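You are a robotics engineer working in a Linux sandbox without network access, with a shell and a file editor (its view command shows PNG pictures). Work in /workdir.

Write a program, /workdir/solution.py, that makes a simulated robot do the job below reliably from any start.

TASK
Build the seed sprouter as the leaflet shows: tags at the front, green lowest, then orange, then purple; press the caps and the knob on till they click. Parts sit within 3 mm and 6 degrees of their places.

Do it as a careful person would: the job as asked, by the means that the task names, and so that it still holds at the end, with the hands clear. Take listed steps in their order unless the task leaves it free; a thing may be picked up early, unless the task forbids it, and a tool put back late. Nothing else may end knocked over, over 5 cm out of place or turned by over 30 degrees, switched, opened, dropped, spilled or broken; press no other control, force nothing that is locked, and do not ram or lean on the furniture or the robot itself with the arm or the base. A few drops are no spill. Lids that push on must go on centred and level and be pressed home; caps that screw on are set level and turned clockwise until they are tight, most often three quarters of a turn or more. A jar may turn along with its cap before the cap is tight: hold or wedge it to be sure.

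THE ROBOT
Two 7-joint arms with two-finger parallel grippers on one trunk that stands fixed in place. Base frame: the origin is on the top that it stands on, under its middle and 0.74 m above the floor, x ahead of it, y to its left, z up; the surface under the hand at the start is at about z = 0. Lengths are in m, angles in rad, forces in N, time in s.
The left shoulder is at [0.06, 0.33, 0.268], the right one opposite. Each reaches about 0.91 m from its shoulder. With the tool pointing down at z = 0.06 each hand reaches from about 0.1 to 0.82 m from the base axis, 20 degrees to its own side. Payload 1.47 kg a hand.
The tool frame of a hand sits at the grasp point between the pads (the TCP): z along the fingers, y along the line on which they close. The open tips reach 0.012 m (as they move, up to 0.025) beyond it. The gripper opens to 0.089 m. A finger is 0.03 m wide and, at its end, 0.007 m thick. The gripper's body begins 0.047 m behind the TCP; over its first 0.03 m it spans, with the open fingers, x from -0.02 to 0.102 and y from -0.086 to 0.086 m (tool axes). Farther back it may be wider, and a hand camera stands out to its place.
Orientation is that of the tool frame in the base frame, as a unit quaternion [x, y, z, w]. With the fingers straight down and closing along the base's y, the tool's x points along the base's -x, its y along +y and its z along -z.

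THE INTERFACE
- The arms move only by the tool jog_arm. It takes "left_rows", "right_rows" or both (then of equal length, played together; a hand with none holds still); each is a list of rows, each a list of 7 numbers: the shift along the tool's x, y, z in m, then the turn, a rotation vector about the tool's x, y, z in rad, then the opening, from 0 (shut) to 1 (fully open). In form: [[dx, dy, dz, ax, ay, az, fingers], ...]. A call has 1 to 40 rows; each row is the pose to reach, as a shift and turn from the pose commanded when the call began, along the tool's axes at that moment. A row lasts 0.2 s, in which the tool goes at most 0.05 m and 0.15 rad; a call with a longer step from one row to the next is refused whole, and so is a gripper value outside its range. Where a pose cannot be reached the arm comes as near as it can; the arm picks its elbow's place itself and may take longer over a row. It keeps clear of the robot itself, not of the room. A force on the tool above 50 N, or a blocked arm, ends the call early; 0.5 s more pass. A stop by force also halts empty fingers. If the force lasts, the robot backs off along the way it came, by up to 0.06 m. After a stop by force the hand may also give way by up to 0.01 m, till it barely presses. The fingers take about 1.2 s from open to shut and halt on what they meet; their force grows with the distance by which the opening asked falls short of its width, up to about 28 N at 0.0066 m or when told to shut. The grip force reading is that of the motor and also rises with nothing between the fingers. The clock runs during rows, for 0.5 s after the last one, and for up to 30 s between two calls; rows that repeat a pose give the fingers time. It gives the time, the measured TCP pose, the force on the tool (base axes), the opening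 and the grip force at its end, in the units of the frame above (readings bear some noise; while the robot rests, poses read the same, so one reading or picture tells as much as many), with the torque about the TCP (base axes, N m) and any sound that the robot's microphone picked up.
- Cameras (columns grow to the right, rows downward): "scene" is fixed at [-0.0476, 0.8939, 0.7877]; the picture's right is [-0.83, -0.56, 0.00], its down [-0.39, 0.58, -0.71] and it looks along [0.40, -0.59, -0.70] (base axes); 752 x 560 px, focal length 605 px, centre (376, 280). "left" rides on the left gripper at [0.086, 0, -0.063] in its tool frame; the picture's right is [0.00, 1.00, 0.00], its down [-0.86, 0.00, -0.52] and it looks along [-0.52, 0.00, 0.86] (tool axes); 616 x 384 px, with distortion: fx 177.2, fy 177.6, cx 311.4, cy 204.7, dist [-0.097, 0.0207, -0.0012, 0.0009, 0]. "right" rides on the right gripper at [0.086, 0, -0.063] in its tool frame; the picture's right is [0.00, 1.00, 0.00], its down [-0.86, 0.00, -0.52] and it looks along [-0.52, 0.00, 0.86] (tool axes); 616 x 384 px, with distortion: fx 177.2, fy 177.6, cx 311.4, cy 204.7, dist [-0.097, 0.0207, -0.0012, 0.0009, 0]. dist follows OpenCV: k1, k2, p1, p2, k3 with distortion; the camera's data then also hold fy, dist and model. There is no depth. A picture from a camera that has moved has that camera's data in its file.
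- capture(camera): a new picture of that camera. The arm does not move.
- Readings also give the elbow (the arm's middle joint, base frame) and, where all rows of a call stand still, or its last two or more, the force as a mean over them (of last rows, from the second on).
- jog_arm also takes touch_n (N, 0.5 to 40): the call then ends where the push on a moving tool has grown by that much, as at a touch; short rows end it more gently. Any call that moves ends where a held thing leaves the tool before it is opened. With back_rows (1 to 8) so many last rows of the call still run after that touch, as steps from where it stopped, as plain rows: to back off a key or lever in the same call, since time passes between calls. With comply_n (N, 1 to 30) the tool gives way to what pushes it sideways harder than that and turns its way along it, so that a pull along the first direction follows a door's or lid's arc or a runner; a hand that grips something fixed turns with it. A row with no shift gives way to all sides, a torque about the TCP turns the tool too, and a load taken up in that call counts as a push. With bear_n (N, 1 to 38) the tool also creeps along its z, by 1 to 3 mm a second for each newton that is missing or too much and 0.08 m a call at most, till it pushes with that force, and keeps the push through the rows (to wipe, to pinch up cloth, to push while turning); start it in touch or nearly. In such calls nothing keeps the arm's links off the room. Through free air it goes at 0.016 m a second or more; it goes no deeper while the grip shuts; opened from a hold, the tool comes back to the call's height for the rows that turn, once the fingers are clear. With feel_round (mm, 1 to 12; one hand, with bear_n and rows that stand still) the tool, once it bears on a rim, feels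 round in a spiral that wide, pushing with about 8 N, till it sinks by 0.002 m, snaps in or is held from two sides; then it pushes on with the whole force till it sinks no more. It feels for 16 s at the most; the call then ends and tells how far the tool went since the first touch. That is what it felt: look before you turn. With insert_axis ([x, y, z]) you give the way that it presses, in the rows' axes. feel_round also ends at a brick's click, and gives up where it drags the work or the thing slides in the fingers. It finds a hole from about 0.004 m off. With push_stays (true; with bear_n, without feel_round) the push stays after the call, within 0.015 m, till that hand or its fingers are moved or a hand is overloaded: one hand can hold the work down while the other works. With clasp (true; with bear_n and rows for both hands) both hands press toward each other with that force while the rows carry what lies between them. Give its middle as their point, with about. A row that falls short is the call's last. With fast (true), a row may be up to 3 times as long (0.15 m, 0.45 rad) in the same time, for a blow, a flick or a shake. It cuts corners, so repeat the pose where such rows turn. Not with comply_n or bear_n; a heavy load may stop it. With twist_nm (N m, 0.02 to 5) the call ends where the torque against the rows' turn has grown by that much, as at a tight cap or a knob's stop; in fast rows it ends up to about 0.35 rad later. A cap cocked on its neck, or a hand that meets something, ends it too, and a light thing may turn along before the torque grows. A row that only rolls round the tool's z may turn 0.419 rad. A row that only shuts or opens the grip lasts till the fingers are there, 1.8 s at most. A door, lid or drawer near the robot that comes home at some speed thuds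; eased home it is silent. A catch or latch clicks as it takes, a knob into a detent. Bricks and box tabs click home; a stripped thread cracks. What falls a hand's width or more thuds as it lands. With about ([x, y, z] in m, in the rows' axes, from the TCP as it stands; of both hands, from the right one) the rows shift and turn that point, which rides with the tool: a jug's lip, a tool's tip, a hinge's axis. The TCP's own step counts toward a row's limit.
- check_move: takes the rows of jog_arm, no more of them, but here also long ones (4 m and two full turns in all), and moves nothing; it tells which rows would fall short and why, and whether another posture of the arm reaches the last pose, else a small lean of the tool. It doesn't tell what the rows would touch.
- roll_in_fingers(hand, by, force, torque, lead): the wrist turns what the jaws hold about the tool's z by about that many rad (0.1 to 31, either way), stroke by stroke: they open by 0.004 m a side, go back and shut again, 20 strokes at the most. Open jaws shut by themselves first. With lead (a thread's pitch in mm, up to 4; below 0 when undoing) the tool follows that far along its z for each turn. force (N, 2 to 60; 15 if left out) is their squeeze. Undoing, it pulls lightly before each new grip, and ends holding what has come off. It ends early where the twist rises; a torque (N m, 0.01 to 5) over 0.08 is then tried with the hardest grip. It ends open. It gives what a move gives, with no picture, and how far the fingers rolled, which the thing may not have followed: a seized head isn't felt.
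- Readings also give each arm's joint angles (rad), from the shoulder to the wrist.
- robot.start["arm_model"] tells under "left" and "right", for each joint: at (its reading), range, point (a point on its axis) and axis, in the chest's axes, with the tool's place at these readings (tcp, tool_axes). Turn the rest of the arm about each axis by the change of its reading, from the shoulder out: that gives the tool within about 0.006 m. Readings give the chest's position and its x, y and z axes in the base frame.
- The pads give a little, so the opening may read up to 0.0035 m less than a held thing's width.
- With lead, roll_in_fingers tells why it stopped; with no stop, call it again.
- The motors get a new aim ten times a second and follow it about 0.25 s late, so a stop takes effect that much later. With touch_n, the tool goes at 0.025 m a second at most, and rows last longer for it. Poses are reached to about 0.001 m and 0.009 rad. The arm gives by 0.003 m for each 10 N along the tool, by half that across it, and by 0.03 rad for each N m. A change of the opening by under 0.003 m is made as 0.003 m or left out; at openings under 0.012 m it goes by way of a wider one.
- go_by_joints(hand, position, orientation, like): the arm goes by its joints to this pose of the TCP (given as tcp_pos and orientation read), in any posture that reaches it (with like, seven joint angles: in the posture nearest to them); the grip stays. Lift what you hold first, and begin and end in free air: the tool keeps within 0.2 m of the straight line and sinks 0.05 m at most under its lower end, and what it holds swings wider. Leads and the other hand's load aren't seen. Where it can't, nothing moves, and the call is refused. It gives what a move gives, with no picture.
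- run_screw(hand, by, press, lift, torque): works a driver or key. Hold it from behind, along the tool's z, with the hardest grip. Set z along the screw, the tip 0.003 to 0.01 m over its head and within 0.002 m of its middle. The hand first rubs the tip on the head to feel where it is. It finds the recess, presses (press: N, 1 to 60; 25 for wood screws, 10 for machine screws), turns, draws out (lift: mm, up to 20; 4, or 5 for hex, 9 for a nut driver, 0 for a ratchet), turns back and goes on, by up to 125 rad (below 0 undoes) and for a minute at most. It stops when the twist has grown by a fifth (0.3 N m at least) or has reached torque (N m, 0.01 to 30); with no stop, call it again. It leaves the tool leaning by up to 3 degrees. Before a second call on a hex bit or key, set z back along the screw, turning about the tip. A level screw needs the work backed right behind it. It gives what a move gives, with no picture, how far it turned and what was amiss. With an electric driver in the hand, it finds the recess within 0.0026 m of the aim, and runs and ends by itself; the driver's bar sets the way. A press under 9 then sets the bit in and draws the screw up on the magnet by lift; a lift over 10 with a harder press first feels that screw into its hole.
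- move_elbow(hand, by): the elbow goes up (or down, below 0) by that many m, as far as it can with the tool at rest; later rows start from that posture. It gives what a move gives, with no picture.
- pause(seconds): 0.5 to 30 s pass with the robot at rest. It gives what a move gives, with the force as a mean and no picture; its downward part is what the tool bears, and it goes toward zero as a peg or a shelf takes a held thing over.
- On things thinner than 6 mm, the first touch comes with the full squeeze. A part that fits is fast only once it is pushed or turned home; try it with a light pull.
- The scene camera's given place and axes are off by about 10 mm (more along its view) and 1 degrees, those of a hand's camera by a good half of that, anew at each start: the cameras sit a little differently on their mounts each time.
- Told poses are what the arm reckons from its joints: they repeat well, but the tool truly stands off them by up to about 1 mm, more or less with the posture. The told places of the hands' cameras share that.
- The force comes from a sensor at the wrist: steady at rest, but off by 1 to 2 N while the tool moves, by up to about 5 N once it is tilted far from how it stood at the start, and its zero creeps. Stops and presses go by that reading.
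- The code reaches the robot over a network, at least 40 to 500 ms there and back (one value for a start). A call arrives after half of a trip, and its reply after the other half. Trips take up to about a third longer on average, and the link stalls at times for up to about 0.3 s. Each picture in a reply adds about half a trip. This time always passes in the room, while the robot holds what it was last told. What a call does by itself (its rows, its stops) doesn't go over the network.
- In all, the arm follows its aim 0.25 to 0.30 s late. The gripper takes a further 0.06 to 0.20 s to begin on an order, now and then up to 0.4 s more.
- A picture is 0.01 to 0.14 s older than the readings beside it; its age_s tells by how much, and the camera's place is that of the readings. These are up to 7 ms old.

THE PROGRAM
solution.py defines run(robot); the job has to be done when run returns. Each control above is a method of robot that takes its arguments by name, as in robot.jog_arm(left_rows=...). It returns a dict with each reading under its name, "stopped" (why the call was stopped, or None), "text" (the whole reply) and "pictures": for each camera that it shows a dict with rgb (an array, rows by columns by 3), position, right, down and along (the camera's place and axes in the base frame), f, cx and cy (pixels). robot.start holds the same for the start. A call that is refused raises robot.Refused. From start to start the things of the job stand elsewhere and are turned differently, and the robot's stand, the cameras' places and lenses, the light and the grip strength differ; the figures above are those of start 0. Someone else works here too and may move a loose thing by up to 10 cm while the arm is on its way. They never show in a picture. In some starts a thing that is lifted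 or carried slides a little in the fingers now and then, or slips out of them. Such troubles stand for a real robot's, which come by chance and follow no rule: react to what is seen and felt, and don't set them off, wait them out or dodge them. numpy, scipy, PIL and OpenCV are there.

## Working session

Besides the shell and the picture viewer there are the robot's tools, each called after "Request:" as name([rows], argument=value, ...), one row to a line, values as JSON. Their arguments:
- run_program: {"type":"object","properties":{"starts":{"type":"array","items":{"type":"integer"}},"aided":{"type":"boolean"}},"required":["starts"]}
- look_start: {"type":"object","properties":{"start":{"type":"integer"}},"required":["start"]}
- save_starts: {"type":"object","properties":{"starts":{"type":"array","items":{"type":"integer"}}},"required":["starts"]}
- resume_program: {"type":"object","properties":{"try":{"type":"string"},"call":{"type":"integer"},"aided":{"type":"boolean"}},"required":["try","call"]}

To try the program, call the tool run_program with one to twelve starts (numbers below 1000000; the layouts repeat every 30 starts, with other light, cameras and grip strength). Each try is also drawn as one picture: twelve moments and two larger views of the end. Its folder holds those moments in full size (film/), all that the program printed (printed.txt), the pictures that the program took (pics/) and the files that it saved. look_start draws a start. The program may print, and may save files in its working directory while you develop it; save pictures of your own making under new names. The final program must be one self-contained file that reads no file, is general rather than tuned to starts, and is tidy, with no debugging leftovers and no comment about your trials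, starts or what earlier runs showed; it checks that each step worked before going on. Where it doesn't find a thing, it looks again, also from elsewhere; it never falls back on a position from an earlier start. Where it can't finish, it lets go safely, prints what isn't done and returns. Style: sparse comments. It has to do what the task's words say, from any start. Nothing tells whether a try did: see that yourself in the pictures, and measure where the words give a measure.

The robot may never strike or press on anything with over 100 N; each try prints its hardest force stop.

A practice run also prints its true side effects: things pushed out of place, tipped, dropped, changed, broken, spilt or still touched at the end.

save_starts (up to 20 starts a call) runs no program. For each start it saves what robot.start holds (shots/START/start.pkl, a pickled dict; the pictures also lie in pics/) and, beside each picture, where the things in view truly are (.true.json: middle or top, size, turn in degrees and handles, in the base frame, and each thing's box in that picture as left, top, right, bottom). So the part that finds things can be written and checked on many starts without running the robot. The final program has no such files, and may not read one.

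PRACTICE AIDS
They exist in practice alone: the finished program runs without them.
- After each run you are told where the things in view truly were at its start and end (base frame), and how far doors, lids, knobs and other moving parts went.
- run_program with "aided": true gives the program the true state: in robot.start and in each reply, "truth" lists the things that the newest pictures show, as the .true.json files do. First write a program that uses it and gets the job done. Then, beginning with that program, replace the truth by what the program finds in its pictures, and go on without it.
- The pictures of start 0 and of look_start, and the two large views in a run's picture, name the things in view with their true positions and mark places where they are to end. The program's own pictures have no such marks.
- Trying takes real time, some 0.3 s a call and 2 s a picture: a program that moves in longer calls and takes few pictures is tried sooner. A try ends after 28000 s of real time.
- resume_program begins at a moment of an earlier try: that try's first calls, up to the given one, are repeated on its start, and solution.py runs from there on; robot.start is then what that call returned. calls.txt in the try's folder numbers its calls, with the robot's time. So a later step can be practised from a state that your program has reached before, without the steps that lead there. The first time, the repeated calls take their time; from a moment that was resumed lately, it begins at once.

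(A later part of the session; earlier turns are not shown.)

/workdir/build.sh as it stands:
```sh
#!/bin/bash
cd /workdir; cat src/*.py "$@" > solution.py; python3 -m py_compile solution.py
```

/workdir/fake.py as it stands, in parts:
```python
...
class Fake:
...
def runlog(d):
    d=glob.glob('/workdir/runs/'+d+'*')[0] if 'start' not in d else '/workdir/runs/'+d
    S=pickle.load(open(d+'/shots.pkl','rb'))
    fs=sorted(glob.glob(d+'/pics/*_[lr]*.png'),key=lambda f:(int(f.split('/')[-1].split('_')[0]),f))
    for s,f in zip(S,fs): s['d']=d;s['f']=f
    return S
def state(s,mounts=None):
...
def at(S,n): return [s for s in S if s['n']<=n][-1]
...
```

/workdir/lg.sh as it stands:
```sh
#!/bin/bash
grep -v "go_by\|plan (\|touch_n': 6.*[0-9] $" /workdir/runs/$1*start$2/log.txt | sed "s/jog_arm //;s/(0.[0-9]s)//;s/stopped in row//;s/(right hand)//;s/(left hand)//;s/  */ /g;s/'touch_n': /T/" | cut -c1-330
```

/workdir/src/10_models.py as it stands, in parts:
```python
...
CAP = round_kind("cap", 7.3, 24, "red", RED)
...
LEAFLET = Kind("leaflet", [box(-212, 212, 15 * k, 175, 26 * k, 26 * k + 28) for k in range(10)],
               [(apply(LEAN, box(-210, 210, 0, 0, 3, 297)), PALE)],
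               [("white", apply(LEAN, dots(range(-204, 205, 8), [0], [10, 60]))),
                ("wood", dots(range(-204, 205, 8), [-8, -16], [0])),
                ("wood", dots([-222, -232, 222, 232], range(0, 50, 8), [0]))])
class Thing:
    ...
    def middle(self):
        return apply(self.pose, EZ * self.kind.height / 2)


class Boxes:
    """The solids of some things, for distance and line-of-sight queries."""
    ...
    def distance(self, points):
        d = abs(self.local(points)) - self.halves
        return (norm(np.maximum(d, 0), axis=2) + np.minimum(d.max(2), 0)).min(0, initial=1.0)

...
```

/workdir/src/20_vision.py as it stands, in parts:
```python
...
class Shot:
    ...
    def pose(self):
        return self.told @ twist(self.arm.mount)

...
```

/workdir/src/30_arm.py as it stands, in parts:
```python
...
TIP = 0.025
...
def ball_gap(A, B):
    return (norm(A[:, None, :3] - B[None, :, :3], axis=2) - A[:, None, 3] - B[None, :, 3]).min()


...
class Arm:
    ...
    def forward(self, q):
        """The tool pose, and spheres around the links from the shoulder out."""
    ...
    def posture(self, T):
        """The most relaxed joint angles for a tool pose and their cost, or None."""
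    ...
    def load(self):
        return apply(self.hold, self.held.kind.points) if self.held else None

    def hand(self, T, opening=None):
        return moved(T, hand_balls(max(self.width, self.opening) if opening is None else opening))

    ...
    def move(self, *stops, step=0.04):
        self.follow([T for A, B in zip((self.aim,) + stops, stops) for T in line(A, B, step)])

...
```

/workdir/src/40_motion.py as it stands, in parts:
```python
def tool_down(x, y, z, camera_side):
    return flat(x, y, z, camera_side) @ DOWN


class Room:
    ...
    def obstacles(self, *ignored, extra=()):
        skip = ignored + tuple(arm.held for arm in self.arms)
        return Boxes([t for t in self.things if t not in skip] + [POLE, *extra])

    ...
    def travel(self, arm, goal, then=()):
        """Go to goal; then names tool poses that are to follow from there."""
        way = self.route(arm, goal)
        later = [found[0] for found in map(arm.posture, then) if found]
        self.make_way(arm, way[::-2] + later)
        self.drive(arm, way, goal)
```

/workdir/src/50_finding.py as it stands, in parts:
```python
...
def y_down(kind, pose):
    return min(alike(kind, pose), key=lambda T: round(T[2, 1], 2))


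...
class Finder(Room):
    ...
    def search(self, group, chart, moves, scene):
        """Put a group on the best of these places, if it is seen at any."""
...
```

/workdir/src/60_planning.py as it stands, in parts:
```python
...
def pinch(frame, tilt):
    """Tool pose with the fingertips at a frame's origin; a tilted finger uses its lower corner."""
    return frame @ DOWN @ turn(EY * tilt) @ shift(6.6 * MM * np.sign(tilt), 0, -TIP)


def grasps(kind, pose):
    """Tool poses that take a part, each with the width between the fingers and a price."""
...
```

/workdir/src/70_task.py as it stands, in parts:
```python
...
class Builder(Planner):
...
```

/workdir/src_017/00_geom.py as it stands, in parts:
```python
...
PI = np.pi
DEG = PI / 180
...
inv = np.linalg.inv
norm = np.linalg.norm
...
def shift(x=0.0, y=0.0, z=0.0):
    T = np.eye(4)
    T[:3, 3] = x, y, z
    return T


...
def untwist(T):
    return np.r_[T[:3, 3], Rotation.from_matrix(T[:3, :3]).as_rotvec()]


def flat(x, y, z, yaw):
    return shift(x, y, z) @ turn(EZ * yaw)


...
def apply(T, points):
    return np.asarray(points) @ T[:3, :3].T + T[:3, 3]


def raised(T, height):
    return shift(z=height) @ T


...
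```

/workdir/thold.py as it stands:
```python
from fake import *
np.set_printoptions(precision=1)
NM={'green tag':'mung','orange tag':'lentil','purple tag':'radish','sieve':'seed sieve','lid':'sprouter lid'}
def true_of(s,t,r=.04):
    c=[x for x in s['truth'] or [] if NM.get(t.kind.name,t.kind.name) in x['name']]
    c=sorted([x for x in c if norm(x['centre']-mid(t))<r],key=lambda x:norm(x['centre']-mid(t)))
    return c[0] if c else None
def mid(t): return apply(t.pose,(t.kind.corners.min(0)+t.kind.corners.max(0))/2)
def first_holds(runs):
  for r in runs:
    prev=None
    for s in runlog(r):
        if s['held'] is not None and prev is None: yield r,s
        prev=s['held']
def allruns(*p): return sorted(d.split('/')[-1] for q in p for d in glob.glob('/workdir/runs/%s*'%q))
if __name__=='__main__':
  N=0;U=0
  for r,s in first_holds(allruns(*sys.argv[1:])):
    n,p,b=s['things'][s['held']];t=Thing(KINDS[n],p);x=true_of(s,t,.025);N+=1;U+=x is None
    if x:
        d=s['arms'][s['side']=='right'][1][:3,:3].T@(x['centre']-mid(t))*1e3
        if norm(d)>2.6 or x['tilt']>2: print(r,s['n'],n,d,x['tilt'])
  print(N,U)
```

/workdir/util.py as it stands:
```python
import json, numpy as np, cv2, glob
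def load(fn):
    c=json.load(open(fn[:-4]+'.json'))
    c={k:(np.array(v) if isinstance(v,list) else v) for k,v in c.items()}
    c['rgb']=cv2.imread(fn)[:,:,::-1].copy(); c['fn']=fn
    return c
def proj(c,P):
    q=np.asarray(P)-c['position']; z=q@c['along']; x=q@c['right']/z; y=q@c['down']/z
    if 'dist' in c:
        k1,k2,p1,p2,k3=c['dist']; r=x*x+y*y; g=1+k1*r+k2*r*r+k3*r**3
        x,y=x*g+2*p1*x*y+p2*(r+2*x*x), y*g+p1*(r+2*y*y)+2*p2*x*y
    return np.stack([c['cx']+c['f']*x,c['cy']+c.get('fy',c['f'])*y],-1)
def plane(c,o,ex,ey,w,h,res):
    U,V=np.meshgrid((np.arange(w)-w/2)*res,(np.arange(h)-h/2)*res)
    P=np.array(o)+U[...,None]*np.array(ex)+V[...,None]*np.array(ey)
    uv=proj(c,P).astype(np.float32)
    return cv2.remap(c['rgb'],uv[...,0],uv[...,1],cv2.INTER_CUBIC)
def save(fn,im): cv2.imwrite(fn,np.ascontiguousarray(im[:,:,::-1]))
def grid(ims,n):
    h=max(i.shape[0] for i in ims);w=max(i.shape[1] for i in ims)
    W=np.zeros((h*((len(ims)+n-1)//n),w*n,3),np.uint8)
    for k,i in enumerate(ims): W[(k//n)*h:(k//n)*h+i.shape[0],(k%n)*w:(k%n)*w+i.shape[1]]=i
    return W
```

```bash
cd /workdir && cat > rg.sh <<'E'
#!/bin/bash
echo "== $2"; ./lg.sh $1 $2 | awk -F'[# ]' -v a=$3 -v b=$4 '$2>=a && $2<=b' | grep -v "${5:-TOUCH}" | sed -E 's/^#[0-9]+ t[0-9]+ short ([-0-9.]+) (\[[^]]*\]).*/S\1\2/;s/^#[0-9]+ t[0-9]+ press (.*)/SP\1/;s/ t[0-9]+ / /;s/\.0([],])/\1/g' | cut -c1-190 | awk '/^S/{printf "%s ",$0;next}{print}'
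E
chmod +x rg.sh; ./rg.sh 023 27 398 480 xxxx;  ./rg.sh 023 22 405 432; ./rg.sh 023 26 270 305 | grep "S"; ./rg.sh 023 29 552 600;./rg.sh 023 9 72 90
```

```text
== 27
#398 refine basin 0.969 [-0.45 0.38 0.97]
#400 right {T8} pos [418.4 14.4 119.7] F [0.1, 0.1, 1] w 0.011 35 : TOUCH
S5.6[-0.2 -0.39] SP[-0.5 -0.3 3. ] 3.039 SP[-2.2 -2. 7.1] 3.039 SP[-2.9 -2.9 9.1] 2.939 SP[-4.3 -4.4 13.1] 2.939 SP[-5.3 -5.3 15.3] 2.939 SP[-6.7 -6.9 19.2] 2.939 SP[-7.7 -7.8 21.3] 2.939 SP[-9.1 -9.5 25.4] 2.939 SP[ -9.9 -10.3 27.4] 2.939 SP[ -8.8 -10.3 30.2] 2.839 SP[ -9.6 -11. 32.2] 2.839 SP[-11. -12.8 36.1] 2.839 SP[-12.1 -13.7 38.4] 2.839 #419 right {T4} pos [419.1 14.7 119.4] F [0.2, 0.4, 1.1] w 0.014 22 : TOUCH
#419 TAP -8.7
SP[-0.4 -0.2 3.1] 4.0 SP[-1.5 -1. 6.9] 3.9 SP[-1.5 -0.6 8.4] 3.9 SP[-3. -2.2 12.4] 4.0 SP[-4. -3. 14.4] 3.9 SP[-5.6 -4.6 18.5] 3.9 SP[-6.4 -5.6 20.6] 3.9 SP[-8.2 -7.2 24.8] 3.8 SP[-9.1 -8. 26.9] 3.8 SP[-10.4 -9.5 30.7] 3.8 SP[ -9.9 -10.7 32.7] 3.8 SP[-12.7 -12. 36.9] 3.7 SP[-12.2 -13.3 38.7] 3.7 SP[-13.7 -14.9 42.6] 3.7 SP[-14.7 -15.7 44.7] 3.7 #436 TROUBLE the cap did not go home
#436 FELL [418.63 14.42 79. ]
#436 overlook 0.419 0.014 
#439 overlook 0.2 -0.6 
#439 looks (0, [419, 14, 91]) (0, [419, 14, 99]) (0, [8, -375, 12])
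#442 overlook 0.2 -0.2 
#442 looks (0.08, [338, 13, 90]) (0.08, [368, -14, 96]) (0.08, [416, 43, 91])
#443 right {} pos [338. -5.4 186.4] F [0, 0.6, 0.6] w 0.089 heard: thud, thud
#450 looks (0.02, [419, 14, 91]) (0.01, [419, 14, 99]) (0, [327, 33, 22])
#450 EXAMINE 4 0.0
#458 looks (0.02, [419, 14, 99]) (0.01, [419, 14, 91]) (0, [327, 21, 22])
#458 EXAMINE 4 0.0
#467 looks (0.03, [451, 44, 17]) (0.02, [419, 14, 91]) (0.02, [419, 14, 99])
#467 EXAMINE 4 0.0
#469 overlook 0.2 0.2 
#469 looks (0.62, [119, -127, 12]) (0.22, [116, -109, 18]) (0.16, [119, -115, 7])
#473 looks (0.76, [118, -132, 12]) (0.47, [118, -132, 7]) (0, [419, 14, 91])
#473 EXAMINE 2 0.983
#473 find_part [ 117. -133. 12.] tilt 0 err [-0. 0. -0.] true tilt 0 (10.7s)
#473 plan cap left 1.365 True [0.42 0.01 0.08]
#475 rate cap 0.755 [ 116.99 -132.79 12. ] 
#475 mouth 1.036 False 0.207
#475 seen 0.237 0.007
#477 refine cap 0.862 [ 0.13 -0.02 -15.08]
== 22
#406 refine basin 0.951 [ 0.17 -0.1 -2.05]
#406 confirm 0.975 [ 0.69 -0.22 -0.57 3.85 -9.8 7.16]
#406 plan sieve left 0.138 True [0.39 0.22 0.11]
#408 rate sieve 0.924 [301.21 -89.84 14. ] 
#408 seen 0.997 0.002
#410 refine sieve 0.953 [-0.25 1.42 -1.46]
#417 hold 0.764 [-1.2 1.85 -4.93]
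#417 refine basin 0.859 [ 0.5 0.13 -0.15]
S-1.464[ 0.58 -0.24] #422 refine basin 0.963 [0.19 0.18 0.31]
#422 confirm 0.636 [ 1.01 2.49 10.04 0.67 3.03 -11.29]
#425 TAP -1.0
#426 plan cap left 0.386 True [0.41 0.2 0.11]
#428 rate cap 0.47 [ 324.42 -249.5 12. ] 
#428 mouth 0.262 False 0.146
#428 seen 24.012 3.142
#428 plan cap right 1.941 False [ 0.31 -0.16 0.01]
#432 rate cap 0.516 [ 325.22 -250.82 12. ] 
#432 mouth 0.209 True 0.143
#432 seen 1.546 0.018
S15.5[ 0.72 -0.5 ] S16.6[0.82 1.9 ] S14.3[ 0.52 -0.8 ] S14.8[-0.28 0.5 ] S15.4[1.12 0.5 ] S6.0[ 0.62 -1.6 ] SP[-1.6 -1.1 3.1] 3.053 SP[-3. -2.3 6.9] 3.053 SP[-2.1 -2.4 7.5] 2.953 SP[-3.8 -3.7 11.1] 2.753 SP[-0.4 -0.4 3.2] -2.547 #301 TAP -0.6
SP[-0.8 -0.5 2.3] 3.855 SP[-2.4 -2.2 6.5] 3.755 SP[-3.4 -2.8 8.5] 3.755 SP[-4.9 -4.6 12.5] 3.655 
== 29
#553 rate lid 0.992 [ 871.83 -161.16 12.5 ] 
#553 seen 0.4 0.001
#555 refine lid 0.991 [ 0.79 -3.47 -1.96]
#558 TROUBLE the fingers missed the lid
#560 plan lid right 2.959 True [ 0.5 -0.06 0.14]
#563 rate lid 0.0 [ 882.78 -157.98 12.5 ] 
#563 FELL [ 872.66 -164.62 -0. ]
#565 overlook 0.873 -0.165 
#565 looks (0.76, [882, -255, 12]) (0.06, [876, -339, 12]) (0.05, [798, -255, 12])
#573 looks (0.96, [884, -254, 12])
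#573 EXAMINE 4 1.087
#573 find_part [ 883. -254. 12.] tilt 0 err [ 0. -1. -1.] true tilt 0 (10.1s)
#575 rate lid 0.976 [ 883.05 -253.62 12.5 ] 
#575 seen 89.605 0.001
#575 plan lid right 3.458 True [ 0.5 -0.06 0.14]
#578 rate lid 0.992 [ 883.46 -254.26 12.5 ] 
#578 seen 0.758 0.002
#580 refine lid 0.991 [-0.47 0.14 -1.34]
#581 right {} pos [ 875.4 -251.3 83.8] F [-0.6, 0.1, 0.7] w 0.028 the right forearm leant on something, up to 6 N
#582 right {T6} pos [ 877.6 -249.8 62.4] F [-0.4, 0.1, -0.3] w 0.028 the right forearm leant on something, up to 54 N / hardest press of base, trunk or arm so far: 52 N / stops so far: 1 / 1
#582 TROUBLE the fingers met something above the lid
#582 FELL [ 882.99 -254.12 -0. ]
#583 right {} pos [ 665.8 -311.4 325.1] F [-0.9, -0.2, -0.6] w 0.028 hardest press of base, trunk or arm so far: 52 N / stops so far: 1
#584 overlook 0.883 -0.254 
#584 looks (0.48, [880, -254, 12]) (0.07, [883, -170, 12]) (0.05, [796, -260, 12])
#585 right {} pos [ 825. -261.6 137.3] F [0, 0.4, -0.3] w 0.089 hardest press of base, trunk or arm so far: 52 N / stops so far: 1
#587 right {} pos [ 827.6 -259.1 139.3] F [0, 0.4, -0.6] w 0.089 hardest press of base, trunk or arm so far: 52 N / stops so far: 1
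#589 right {} pos [ 824.9 -215.6 139.8] F [0, -0.1, -0.4] w 0.089 hardest press of base, trunk or arm so far: 52 N / stops so far: 1
#592 right {} pos [ 822.7 -259.2 138. ] F [0.4, 0.3, -0.3] w 0.089 hardest press of base, trunk or arm so far: 52 N / stops so far: 1
#593 looks (0.96, [884, -253, 12])
#593 EXAMINE 4 1.089
#593 find_part [ 883. -254. 12.] tilt 0 err [ 0. -1. -1.] true tilt 0 (8.4s)
#593 plan lid right 3.712 True [ 0.5 -0.06 0.14]
#594 right {} pos [ 854.1 -237.3 156.4] F [-0.6, -0.4, 0.8] w 0.089 hardest press of base, trunk or arm so far: 52 N / stops so far: 1
#595 rate lid 0.974 [ 883.23 -253.17 12.5 ] 
#595 seen 0.426 0.0
#596 right {} pos [ 874.9 -249.2 86.1] F [-0.5, 0, 0.6] w 0.028 hardest press of base, trunk or arm so far: 52 N / stops so far: 1
#597 refine lid 0.981 [-0.13 -0.18 0.91]
#598 right {} pos [ 875. -249.5 82.5] F [-0.5, -0.1, 0.9] w 0.028 hardest press of base, trunk or arm so far: 52 N / stops so far: 1
#599 right {T6} pos [ 875.1 -248.8 41. ] F [-0.5, -0.4, 0.6] w 0.028 hardest press of base, trunk or arm so far: 52 N / stops so far: 1
#600 right {} pos [ 875. -248.8 40.8] F [-0.4, -0.1, 1] w 0.01 hardest press of base, trunk or arm so far: 52 N / stops so far: 1
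== 9
#74 rate cap 0.49 [114.37 231.67 7.3 ] 
#74 mouth 1.001 False 0.322
#74 plan cap left 4.123 False [ 0.55 -0.23 0. ]
#77 rate cap 0.759 [114.27 231.59 7.3 ] 
#77 seen 0.143 0.005
#79 left {} pos [118.3 210.7 84.4] F [-0.4, -0.3, 0.3] w 0.026 left hand out of reach, approached as far as the arm can: row 30 (row 30: the arm would meet the robot's body; short by 0.027 m
#79 TROUBLE the left arm did not arrive (None)
#81 plan cap left 5.427 False [ 0.55 -0.23 0. ]
#84 rate cap 0.763 [114.57 231.95 7.3 ] 
#84 seen 0.438 0.019
#85 left {} pos [118.6 210.6 84.2] F [-0.5, -0.3, 0.2] w 0.026 left hand out of reach, approached as far as the arm can: row 30 (row 30: the arm would meet the robot's body; short by 0.028 m
#85 TROUBLE the left arm did not arrive (None)
#87 plan cap right 4.76 False [ 0.54 -0.21 0.01]
#90 rate cap 0.779 [115.14 231.73 7.3 ] 
#90 seen 1.144 0.051
```

```bash
cd /workdir && grep -l "leant" runs/*/log.txt; grep -h "would meet" runs/0[12]*/log.txt | cut -c1-250 | sed 's/F \[.*can://' ; ./rg.sh 023 21 400 415; cat > t9.py <<'E'
from thold import *
np.set_printoptions(precision=2)
S=runlog('023_start29');ims=[]
for n in (555,580,597):
    W,sh=state(at(S,n));a=sh.arm;L=[t for t in W.things if t.kind is LEAFLET][0]
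    B=a.forward(a.q)[1];print(n,a.q,(Boxes([L]).distance(B[:,:3])-B[:,3])*1000, (apply(inv(L.pose),B[3:8,:3])*1000).round().tolist())
S=runlog('023_start21')
for n in (78,408):
  W,sh=state(at(S,n));t=min([t for t in W.things if t.kind is CAP],key=lambda t:norm(t.middle[:2]-[.149,.308]));t.pose=y_down(CAP,t.pose)
  print(t.pose[:3,2]);a=W.arms[1];rows=[]
  for T,w,p in grasps(CAP,t.pose):
    r=[]
    for rise in (0,.03,.07):
        f=a.posture(raised(T,rise))
        if not f: break
        h=a.hand(raised(T,rise),w+.011);Ls=a.forward(f[0])[1]
        r.append([(np.minimum(W.obstacles(t).distance(h[:,:3]),h[:,2]+.01)-h[:,3]).min(),ball_gap(h,W.arms[0].column),ball_gap(Ls,W.arms[0].column),ball_gap(np.vstack([h,Ls]),W.arms[0].stand[-1:])])
    else: rows.append((np.min(r),np.min(r,0)*1000,T[:3,2],w,p))
  for r in sorted(rows,key=lambda r:-min(r[1][0]+15,*r[1][1:]))[:7]: print(*r[1:])
E
python3 t9.py
```

```text
runs/023_start29/log.txt
#119 t308     jog_arm right {} pos [180.2 193.2  83.6]  row 4 (row 4: the arm would meet the other arm; short by 0.004 m and 0.0 rad)
#120 t309     jog_arm right {} pos [180.4 193.1  83.4]  row 1 (row 1: the arm would meet the other arm; short by 0.028 m and 0.0 rad)
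#121 t310     jog_arm right {} pos [180.4 193.1  83.4]  row 1 (row 1: the arm would meet the other arm; short by 0.008 m and 0.0 rad)
#50 t147     jog_arm left {} pos [108.4 221.5 139.8]  row 18 (row 18: the arm would meet the robot's body; short by 0.006 m and 0.105 rad)
#411 t916     jog_arm left {} pos [172.4 301.4  95.2]  row 1 (row 1: the arm would meet the robot's body; short by 0.024 m and 0.035 rad)
#79 t221     jog_arm left {} pos [118.3 210.7  84.4]  row 30 (row 30: the arm would meet the robot's body; short by 0.027 m and 0.017 rad)
#85 t244     jog_arm left {} pos [118.6 210.6  84.2]  row 30 (row 30: the arm would meet the robot's body; short by 0.028 m and 0.0 rad)
== 21
#402 refine basin 0.962 [-0.06 -0.13 -1.81]
#402 confirm 0.408 [ -0.04 -8.11 -1.22 18.08 -14.31 -0.34]
#405 TAP -0.6
#406 plan cap left 7.002 False [ 0.26 -0.02 0.01]
#409 rate cap 0.54 [147.89 307.9 7.3 ] 
#409 seen 0.727 0.017
#411 left {} pos [172.4 301.4 95.2] F [-1.1, -0.1, -0.1] w 0.035 left hand out of reach, approached as far as the arm can: row 1 (row 1: the arm would meet the robot's body; short by 0.024 m
#411 TROUBLE the left arm did not arrive (None)
#413 TROUBLE no way to take the cap
#415 TROUBLE no way to take the cap
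555 [ 0.22  1.1   0.01  1.   -0.29  0.46  0.43] [162.63  90.04  56.28  50.59 105.2   94.86  89.69  85.21 154.72 128.5 ] [[183.0, 35.0, 354.0], [84.0, 9.0, 384.0], [9.0, -11.0, 339.0], [-65.0, -31.0, 293.0], [-140.0, -52.0, 247.0]]
580 [ 0.15  1.23  0.06  0.71 -0.62  0.79  1.02] [162.63  79.77  28.92  16.77  74.41  70.7   71.72  72.55 144.78 106.23] [[170.0, 49.0, 317.0], [77.0, 31.0, 363.0], [-5.0, 12.0, 330.0], [-87.0, -8.0, 298.0], [-169.0, -27.0, 265.0]]
597 [ 0.2   1.23 -0.06  0.71 -0.48  0.78 -2.16] [162.63  81.69  34.37  22.27  82.82  78.    76.29  73.77 144.18 105.53] [[172.0, 43.0, 317.0], [79.0, 20.0, 362.0], [-3.0, 3.0, 330.0], [-86.0, -13.0, 297.0], [-168.0, -29.0, 264.0]]
[ 0.02  1.   -0.  ]
[-9.83 11.58 91.24  1.21] [-0.57  0.01 -0.82] 0.024 3.021730476396031
[-10.05  11.51  91.23   0.95] [-0.57  0.01 -0.82] 0.024 2.2217304763960306
[-10.27  11.66  89.76   0.83] [-0.57  0.01 -0.82] 0.024 3.021730476396031
[-16.16  16.51 138.08  42.53] [-0.78  0.02 -0.62] 0.024 3.6
[-16.16  16.44 137.73  42.34] [-0.78  0.02 -0.62] 0.024 2.8
[-16.16  16.58 137.44  42.24] [-0.78  0.02 -0.62] 0.024 3.6
[  1.12  16.51 138.08 -12.28] [-0.78  0.02 -0.62] 0.024 3.6
[-0.  1. -0.]
[ -5.84  15.46 137.1   41.57] [-0.78 -0.   -0.62] 0.024 3.6
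[ -5.84  15.32 136.72  41.34] [-0.78 -0.   -0.62] 0.024 2.8
[ -5.84  15.37 136.41  41.21] [-0.78 -0.   -0.62] 0.024 3.6
[12.76 10.53 90.81  0.28] [-0.57 -0.   -0.82] 0.024 3.021730476396031
[12.76 10.38 89.25 -0.02] [-0.57 -0.   -0.82] 0.024 2.2217304763960306
[12.76 10.44 89.27 -0.2 ] [-0.57 -0.   -0.82] 0.024 3.021730476396031
[ 12.46  15.46 137.1  -12.95] [-0.78 -0.   -0.62] 0.024 3.6
```

```bash
cd /workdir && python3 - <<'E'
import cv2,glob,numpy as np
f=sorted(glob.glob('runs/023_start29/film/*'));print(f)
g=sorted(glob.glob('runs/023_start21/film/*'))
cv2.imwrite('v/b.png',np.vstack([np.hstack([cv2.imread(x) for x in f[-3:-1]]),np.hstack([cv2.imread(x) for x in (g[3],g[-2])])]))
E
```

```text
['runs/023_start29/film/00_0s.png', 'runs/023_start29/film/01_40s.png', 'runs/023_start29/film/02_110s.png', 'runs/023_start29/film/03_173s.png', 'runs/023_start29/film/04_246s.png', 'runs/023_start29/film/05_344s.png', 'runs/023_start29/film/06_479s.png', 'runs/023_start29/film/07_666s.png', 'runs/023_start29/film/08_910s.png', 'runs/023_start29/film/09_1069s.png', 'runs/023_start29/film/10_1258s.png', 'runs/023_start29/film/11_1422s.png']
```

View /workdir/v/b.png

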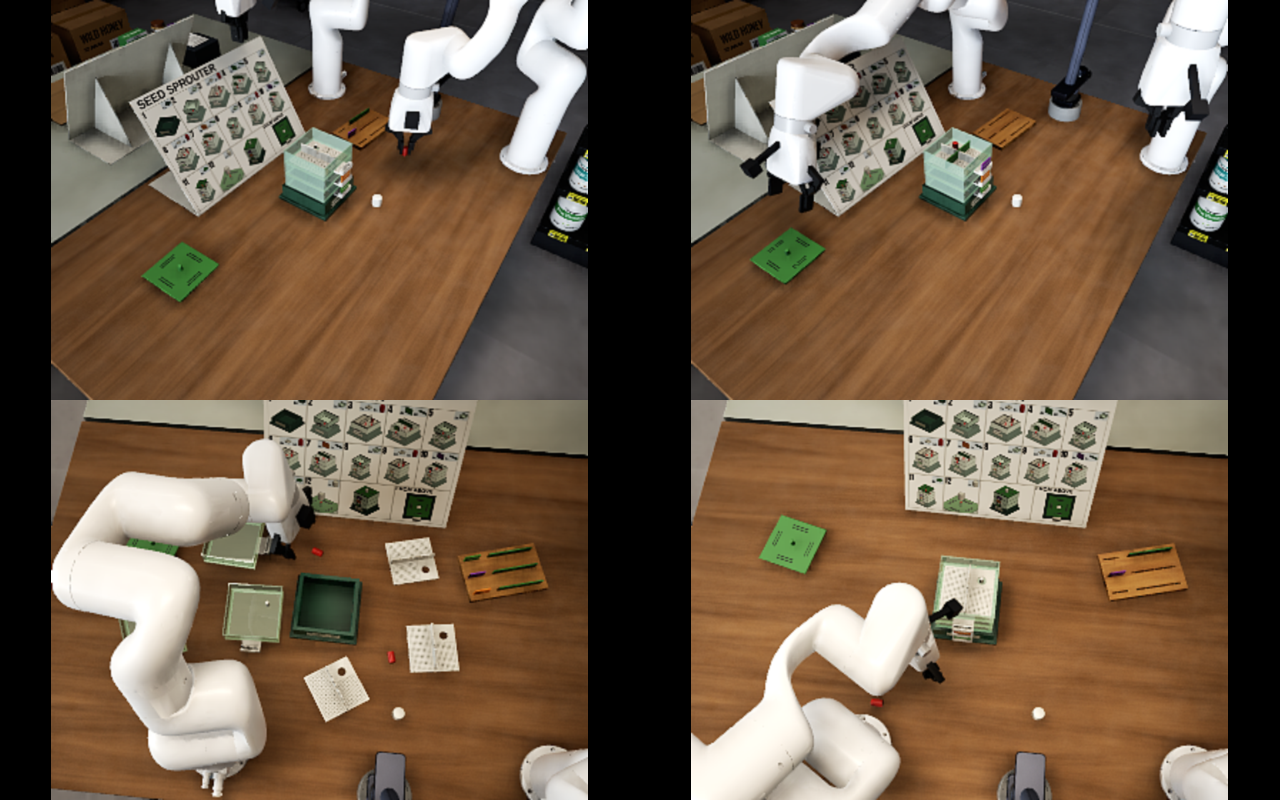

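```bash
cd /workdir && cat > dev_chk.py <<'E'

def _run(robot):
    W=Builder(robot);rng=np.random.default_rng(0);out=[];L,R=W.arms
    for a in W.arms: a.move(raised(a.aim,max(.36-a.aim[2,3],0)))
    for arm,bear,N in ((L,None,260),(R,45,110),(R,85,150)):
        if bear: W.travel(L,tool_down(*(L.shoulder[:2]+.38*np.array([np.cos(bear*DEG),np.sin(bear*DEG)])),.36,bear*DEG))
        home=tool_down(.36,.15,.36,0);home=tool_down(.36,.15,.36,np.arctan2(*(home[:2,3]-arm.shoulder[:2])[::-1]))
        W.travel(arm,home)
        n=0
        while n<N:
            b=rng.uniform(-100,60 if arm is L else 10)*DEG;d=np.array([np.cos(b),np.sin(b),0])
            tilt=rng.choice([0,.35,.61,.9]);side=rng.integers(2)
            yaw=b+side*PI+rng.uniform(-1,1)*(PI/2 if tilt==0 else 1.2)
            O=pinch(flat(*L.shoulder[:2],.007+rng.choice([0,.045,.07]),yaw),tilt*(1 if side else -1))
            if O[:3,2]@d>1e-6: O=pinch(flat(*L.shoulder[:2],.007+rng.choice([0,.045,.07]),yaw),-tilt*(1 if side else -1))
            P=[shift(*d*r)@O for r in np.arange(.225,.05,-.005)]
            f=arm.posture(P[0])
            if not f: continue
            pre=[arm.forward(q)[0] for q in np.linspace(arm.q,f[0],6)[1:-1]]
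            rows=[untwist(inv(arm.aim)@T).tolist()+[.38] for T in pre+P]
            try: r=robot.r.check_move(**{arm.side+'_rows':rows})
            except robot.Refused as e: print(e);n+=20;continue
            out.append((arm.side,L.q,P,r['text'],{k:v for k,v in r.items() if k not in('text','pictures','truth')}));n+=1
    pickle.dump(out,open('chk.pkl','wb'));print(out[0][3][:700],out[0][4].keys())
E
./build.sh dev_log.py dev_chk.py
```

```text
(no output)
```

Request:
run_program(starts=[21], aided=true)

```text
start 21: the program ran to its end; ended at 85 s after 529 calls; force stops 0; side effects: none; picture: runs/024_start21/film.png
truly, at the start (base frame, m): sprouter basin middle [0.367, 0.142, 0.023], turned -91.0 degrees; sprouting tray middle [0.327, 0.296, 0.021], turned -88.0 degrees; seed sieve middle [0.197, 0.107, 0.014], turned -58.0 degrees; sieve divider middle [0.457, -0.274, 0.017], turned -75.0 degrees; mung tag middle [0.511, -0.169, 0.019], turned -75.0 degrees; sprouting tray middle [0.507, 0.352, 0.021], turned -4.0 degrees; seed sieve middle [0.5, -0.038, 0.014], turned -166.0 degrees; sieve divider middle [0.495, -0.263, 0.017], turned -75.0 degrees; lentil tag middle [0.434, -0.19, 0.019], turned -75.0 degrees; seed sieve middle [0.302, -0.089, 0.014], turned -83.0 degrees; sieve divider middle [0.534, -0.253, 0.017], turned -75.0 degrees; radish tag middle [0.472, -0.179, 0.019], turned -75.0 degrees; sprouting tray middle [0.266, 0.5, 0.021], turned -66.0 degrees; sprouter lid middle [0.486, 0.549, 0.013], turned 165.0 degrees; siphon cap middle [0.273, -0.003, 0.008], turned -167.0 degrees; siphon cap middle [0.149, 0.308, 0.008], turned 89.0 degrees
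truly, at the end (base frame, m): sprouter basin middle [0.367, 0.142, 0.023], turned -91.0 degrees; sprouting tray middle [0.327, 0.296, 0.021], turned -88.0 degrees; seed sieve middle [0.197, 0.107, 0.014], turned -58.0 degrees; sieve divider middle [0.457, -0.274, 0.017], turned -75.0 degrees; mung tag middle [0.511, -0.169, 0.019], turned -75.0 degrees; sprouting tray middle [0.507, 0.352, 0.021], turned -4.0 degrees; seed sieve middle [0.5, -0.038, 0.014], turned -166.0 degrees; sieve divider middle [0.495, -0.263, 0.017], turned -75.0 degrees; lentil tag middle [0.434, -0.19, 0.019], turned -75.0 degrees; seed sieve middle [0.302, -0.089, 0.014], turned -83.0 degrees; sieve divider middle [0.534, -0.253, 0.017], turned -75.0 degrees; radish tag middle [0.472, -0.179, 0.019], turned -75.0 degrees; sprouting tray middle [0.266, 0.5, 0.021], turned -66.0 degrees; sprouter lid middle [0.486, 0.549, 0.013], turned 165.0 degrees; siphon cap middle [0.273, -0.003, 0.008], turned -167.0 degrees; siphon cap middle [0.149, 0.308, 0.008], turned 89.0 degrees
left hand would fall short: row 25, 26, 27, 28, 29, 30, 31, 32, 33, 34, 35, 36, 37, 38, 39 (row 25: the arm would meet the robot's body; short by 0.007 m and 0.0 rad; no clear posture reaches the last pose from here) dict_keys(['stopped', 'left hand would fall short'])
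```

```bash
cd /workdir && cat > tchk.py <<'E'
from fake import *
import re,collections
np.set_printoptions(precision=0)
W=Builder(Fake(21));L,R=W.arms;D=[];C=collections.Counter()
for side,q,P,text,_ in pickle.load(open('runs/024_start21/chk.pkl','rb')):
    m=re.search(r'\(row (\d+): (.*?); short by ([\d.]+) m and ([\d.]+)',text)
    if not m: C[side,'none']+=1;continue
    k=int(m[1])-5;C[side,round(q[0],1),m[2],k>0]+=1
    if k<=0 or 'meet' not in m[2]: continue
    d=(P[0]-P[1])[:3,3]/.005;T=shift(*d*min(float(m[3]),.012))@P[k];a=W.arms[side=='right'];f=a.posture(T)
    if f is None: C['noik']+=1;continue
    h=a.hand(T,.034);l=a.forward(f[0])[1]
    D.append((side,round(q[0],1),T,f[0],h,l,q))
for k in C: print(k,C[k])
if __name__=='__main__':
 for key in sorted({d[:2] for d in D}):
  print(key)
  for tl in (0,20,35,52):
   for cam in (0,1):
    X=[]
    for d in D:
        T=d[2];tip=apply(T,[0,0,TIP]);v=(tip-L.shoulder)[:2]
        if d[:2]!=key or abs(np.arccos(-T[2,2].clip(-1,1))/DEG-tl)>3 or (T[:2,0]@v<0)!=cam: continue
        h,l=d[4],d[5]
        X.append([norm(v),ball_gap(h,L.column),ball_gap(np.vstack([h,l[4:]]),L.stand[-1:])])
    if X: X=np.array(X)*1000;print('  tilt',tl,'cam in' if cam else 'cam out',len(X),'r',np.percentile(X[:,0],[0,50,100]),'col',np.percentile(X[:,1],[0,50,100]),'sh',np.percentile(X[:,2],[0,50,100]))
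E
python3 tchk.py
```

```text
('left', np.float64(0.8), "the arm would meet the robot's body", True) 217
noik 34
('left', np.float64(0.8), "the arm would meet the robot's body", False) 13
('left', np.float64(0.8), 'joint 2, 4 at its end (1 is at the shoulder)', True) 22
('left', np.float64(0.8), 'joint 4 at its end (1 is at the shoulder)', True) 4
('left', np.float64(0.8), 'joint 4, 7 at its end (1 is at the shoulder)', True) 2
('left', np.float64(0.8), 'joint 2, 7 at its end (1 is at the shoulder)', True) 1
('left', 'none') 1
('right', np.float64(-0.8), 'the arm would meet the other arm', True) 36
('right', np.float64(-0.8), 'the arm would meet the other arm', False) 39
('right', np.float64(-0.8), "the arm would meet the robot's body", True) 35
('right', np.float64(-1.0), 'the arm would meet the other arm', False) 52
('right', np.float64(-1.0), 'the arm would meet the other arm', True) 53
('right', np.float64(-1.0), "the arm would meet the robot's body", True) 44
('right', np.float64(-1.0), "the arm would meet the robot's body", False) 1
('left', np.float64(0.8))
  tilt 0 cam in 5 r [178. 193. 209.] col [12. 31. 41.] sh [-25. -25. -23.]
  tilt 20 cam out 20 r [ 86. 103. 134.] col [ 7. 18. 37.] sh [-36. -24. -16.]
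  tilt 20 cam in 26 r [108. 130. 167.] col [-7.  6. 50.] sh [-34. -24.  -8.]
  tilt 35 cam out 33 r [ 67.  96. 132.] col [-6. 17. 42.] sh [-25. -13.   1.]
  tilt 35 cam in 33 r [ 91. 109. 155.] col [-7. 18. 60.] sh [-41. -13.  18.]
  tilt 52 cam out 33 r [ 60. 103. 123.] col [-10.  23.  39.] sh [18. 39. 54.]
  tilt 52 cam in 36 r [ 62.  92. 164.] col [-4. 14. 79.] sh [-34.   3.  59.]
('right', np.float64(-1.0))
  tilt 0 cam out 19 r [160. 176. 188.] col [34. 49. 58.] sh [-9.  4. 18.]
  tilt 0 cam in 19 r [164. 175. 191.] col [ 4. 42. 63.] sh [-21.   5.  22.]
  tilt 20 cam out 8 r [ 88. 111. 136.] col [ 9. 28. 37.] sh [-30.  -6.  13.]
  tilt 20 cam in 13 r [112. 127. 174.] col [-0. 24. 46.] sh [-9.  7. 26.]
  tilt 35 cam out 15 r [ 70.  98. 130.] col [-2. 18. 38.] sh [-2.  7. 43.]
  tilt 35 cam in 10 r [ 88.  99. 157.] col [-9.  5. 62.] sh [-26.   4.  20.]
  tilt 52 cam out 5 r [75. 76. 91.] col [ 1.  8. 11.] sh [34. 48. 71.]
  tilt 52 cam in 7 r [ 68.  98. 115.] col [ 2. 18. 36.] sh [-10.  10.  32.]
('right', np.float64(-0.8))
  tilt 0 cam out 6 r [150. 173. 186.] col [29. 46. 65.] sh [-20.   3.  17.]
  tilt 0 cam in 12 r [150. 175. 192.] col [14. 32. 68.] sh [-33.   6.  21.]
  tilt 20 cam out 7 r [ 91. 127. 132.] col [14. 29. 45.] sh [-14.   4.  15.]
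  tilt 20 cam in 11 r [121. 133. 180.] col [-3. 28. 49.] sh [-15.   5.  30.]
  tilt 35 cam out 8 r [ 73.  96. 119.] col [ 3. 15. 30.] sh [ 4. 22. 37.]
  tilt 35 cam in 7 r [102. 119. 136.] col [ 9. 30. 48.] sh [-6.  7. 39.]
  tilt 52 cam out 9 r [ 67.  86. 122.] col [-2. 13. 38.] sh [25. 58. 79.]
  tilt 52 cam in 9 r [ 74. 100. 119.] col [ 2. 30. 34.] sh [-23.  -1.  45.]
```

```bash
cd /workdir && cat > tchk2.py <<'E'
import io,contextlib
with contextlib.redirect_stdout(io.StringIO()): from tchk import *
for side in ('left','right'):
    B=np.vstack([np.vstack([d[4],d[5][-2:]]) for d in D if d[0]==side]);v=B[:,:2]-L.shoulder[:2];b=np.arctan2(v[:,1],v[:,0])/DEG;r=norm(v,axis=1)-B[:,3]
    print(side,np.arange(-100,61,20))
    for z in np.arange(0,.36,.04): print('%.2f'%z,np.array([r[(abs(b-x)<10)&(abs(B[:,2]-z)<.02)].min(initial=.999) for x in range(-100,61,20)])*1000)
X=[]
for d in D:
    T=d[2];tip=apply(T,[0,0,TIP]);v=(tip-L.shoulder)[:2];h=d[4]
    k=(norm(h[:,:2]-L.shoulder[:2],axis=1)-h[:,3]).argmin()
    if -T[2,2]<.9 and T[:2,0]@v>0 and k<len(h)-2: X.append([np.arctan2(v[1],v[0])/DEG,tip[2]*1000,ball_gap(h,L.column)*1000])
X=np.array(sorted(X))
for z in (7,52,77): print(z,*['%d:%d'%(x[0],x[2]) for x in X if abs(x[1]-z)<9])
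E
python3 tchk2.py
```

```text
left [-100  -80  -60  -40  -20    0   20   40   60]
0.00 [66. 69. 68. 76. 72. 75. 68. 67. 65.]
0.04 [60. 63. 63. 72. 66. 71. 63. 63. 60.]
0.08 [58. 55. 56. 58. 57. 56. 58. 65. 50.]
0.12 [65. 66. 63. 67. 65. 65. 67. 68. 60.]
0.16 [83. 78. 60. 60. 78. 79. 65. 62. 69.]
0.20 [76. 60. 64. 62. 61. 57. 74. 56. 54.]
0.24 [103. 104.  71.  69.  74.  76.  70.  75.  98.]
0.28 [189. 113. 102. 104. 113. 111. 105. 113. 168.]
0.32 [134. 216. 134. 138. 129. 144. 148. 138. 133.]
right [-100  -80  -60  -40  -20    0   20   40   60]
0.00 [999.  69.  73.  67.  72.  68.  79. 999. 999.]
0.04 [113.  65.  71.  63.  67.  64.  81. 999. 999.]
0.08 [ 91.  76.  59.  59.  59.  67.  75. 999. 999.]
0.12 [ 83.  65.  61.  64.  69.  72.  71. 150. 999.]
0.16 [ 84.  65.  65.  57.  64.  60.  84. 999. 999.]
0.20 [110.  88.  79.  51.  67.  51. 121. 999. 999.]
0.24 [114.  76.  93. 106.  99.  93. 121. 999. 999.]
0.28 [180. 107. 105. 118. 110.  95. 999. 999. 999.]
0.32 [180. 234. 119. 118. 110.  95. 999. 999. 999.]
7 -79:15 -76:1 -71:22 -69:3 -61:36 -60:21 -56:3 -54:5 -51:33 -39:37 -38:13 -37:7 -28:10 -28:7 -19:5 -18:26 -16:25 -16:16 -15:38 -12:6 -6:12 -5:13 -3:10 1:18 4:40 4:6 15:29 15:36 17:17 20:2 28:23 29:23 29:19 32:19 42:0 46:21 51:30 53:16
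52 -89:3 -88:26 -70:9 -63:-5 -59:28 -58:30 -49:31 -44:34 -41:13 -41:15 -40:2 -38:34 -38:13 -38:23 -35:0 -32:-1 -29:10 -29:-1 -23:35 -21:27 -21:2 -20:12 -18:16 -17:20 -8:2 1:27 2:37 5:41 7:3 32:42 34:35 35:2 43:14 53:36
77 -89:18 -88:-3 -83:21 -82:17 -72:-5 -69:-4 -69:22 -68:21 -66:29 -66:26 -65:11 -58:29 -55:29 -52:11 -47:-1 -46:-3 -40:31 -38:31 -33:36 -24:17 -16:31 -10:18 -8:4 -7:-3 -4:-1 -2:21 0:-3 7:25 9:27 31:-2 42:-10
```

```bash
cd /workdir && cat > tchk2.py <<'E'
import io,contextlib
with contextlib.redirect_stdout(io.StringIO()): from tchk import *
X=[]
for d in D:
    T=d[2];tip=apply(T,[0,0,TIP]);v=(tip-L.shoulder)[:2];h=d[4]
    k=(norm(h[:,:2]-L.shoulder[:2],axis=1)-h[:,3]).argmin()
    if -T[2,2]<.9 and T[:2,0]@v>0 and k<len(h)-2: X.append([np.arcsin(abs(T[:2,1]@v)/norm(v))/DEG,np.arccos(-T[2,2])/DEG,ball_gap(h,L.column)*1000,ball_gap(L.hand(T,.0888),L.column)*1000,norm(v)*1000])
X=np.array(sorted(X))
for z in (35,52): print(z,*['%d:%d/%d/%d'%(x[0],*x[2:]) for x in X if abs(x[1]-z)<9])
E
python3 tchk2.py
```

```text
35 0:3/15/70 1:5/16/72 2:5/16/73 3:-3/8/66 4:6/16/75 4:2/13/72 6:-3/7/67 8:-1/8/69 8:-1/7/69 9:10/17/81 9:1/9/71 10:-3/5/69 11:3/10/76 12:-5/2/67 13:11/16/85 13:13/18/87 13:6/12/78 15:10/14/83 16:12/15/85 19:2/5/77 21:17/17/92 21:2/4/78 23:13/13/90 25:20/18/99 29:16/12/96 29:18/13/98 30:9/5/89 31:15/10/94 33:16/10/96 37:13/4/94 39:22/12/103 39:17/7/100 40:15/5/97 45:30/15/114 48:34/18/119 49:21/5/104 49:35/18/120 50:21/4/106 50:36/19/120 53:26/8/111 55:27/7/112 57:17/-1/103 60:42/20/128 61:18/-2/105 61:31/9/118 61:21/0/108 62:22/0/109 64:36/14/122 65:40/20/129 66:41/21/131 67:29/6/117 67:31/11/121 67:37/20/129 68:28/8/118 68:31/10/121 69:35/18/130
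52 2:3/15/68 4:-2/8/63 6:7/16/74 8:7/15/75 9:2/11/71 9:-1/7/66 10:3/10/72 12:-5/3/63 12:10/15/80 15:-10/-1/60 16:-3/2/68 17:12/15/85 17:-4/1/67 18:2/6/74 20:13/14/86 20:14/15/88 22:-1/1/72 24:0/1/75 24:4/4/79 28:0/0/75 29:19/14/95 34:18/11/96 35:23/15/102 36:23/14/101 38:21/11/100 39:11/2/90 39:25/14/104 40:27/15/107 41:26/15/106 44:27/14/109 47:19/6/101 49:23/8/105 51:29/12/111 51:16/0/98 53:33/15/116 54:34/16/118 56:25/6/109 57:37/17/121 60:26/5/110 60:21/0/105 61:36/14/120 61:31/9/116 62:29/7/114 64:38/15/123 65:29/6/114 66:30/7/115 66:36/12/121
```

```bash
cd /workdir && cat > tchk2.py <<'E'
import io,contextlib
with contextlib.redirect_stdout(io.StringIO()): from tchk import *
for key in sorted({d[:2] for d in D}):
  X=[]
  for d in D:
    if d[:2]!=key: continue
    T=d[2];h=L.hand(T,.0888);l=d[5];v=(T[:3,3]-L.shoulder)[:2]
    g=[ball_gap(h,L.column),ball_gap(h,L.stand[-1:]),ball_gap(l[4:],L.stand[-1:]),ball_gap(h,l[:3]-[0,0,0,.02])]
    if g[0]>.021: X.append([np.arctan2(v[1],v[0])/DEG]+[x*1000 for x in g])
  print(key,*['%d:%d/%d/%d'%tuple(x[:4]) for x in sorted(X)])
E
python3 tchk2.py
```

```text
('left', np.float64(0.8)) -91:42/13/-22 -80:40/69/-24 -75:22/28/16 -68:42/50/-8 -67:36/-3/38 -67:57/58/75 -67:59/17/43 -49:24/26/-23 -49:30/28/-24 -31:34/31/-23 -28:21/3/-24 0:21/27/-7
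('right', np.float64(-1.0)) -70:25/-8/35 -69:53/4/9 -66:52/12/7 -64:34/21/-8 -61:23/24/-4 -61:51/2/9 -58:21/24/-2 -57:29/-12/13 -55:47/7/4 -52:30/13/5 -52:26/16/5 -48:48/32/6 -45:48/32/7 -45:42/6/77 -43:37/13/12 -41:50/17/10 -39:50/17/11 -36:44/23/22 -36:34/7/103 -36:31/38/11 -35:56/14/105 -30:47/23/22 -26:41/5/42 -25:42/17/10 -24:51/3/9 -22:26/32/5 -22:37/12/11 -20:61/19/100 -20:38/30/5 -19:35/11/24 -17:27/32/3 -15:41/26/18 -15:33/14/4 -14:40/30/3 -13:43/29/0 -4:32/37/-6 -2:22/4/12 -1:43/3/-8 0:27/13/-6 0:25/7/13 0:28/-12/13 2:39/-8/-4 4:25/28/-21
('right', np.float64(-0.8)) -78:34/-5/79 -71:29/10/6 -68:25/33/5 -62:52/17/17 -59:53/4/11 -59:39/0/26 -54:27/6/52 -49:29/37/9 -45:44/14/8 -45:27/38/9 -42:48/12/83 -39:31/34/8 -36:26/-6/18 -32:28/0/19 -28:29/0/20 -25:35/-1/102 -25:43/28/0 -23:46/10/67 -23:35/-1/102 -22:33/-4/99 -18:41/24/21 -9:25/-11/-19 -6:21/5/11 0:53/23/20 2:22/10/-33 4:23/3/8
```

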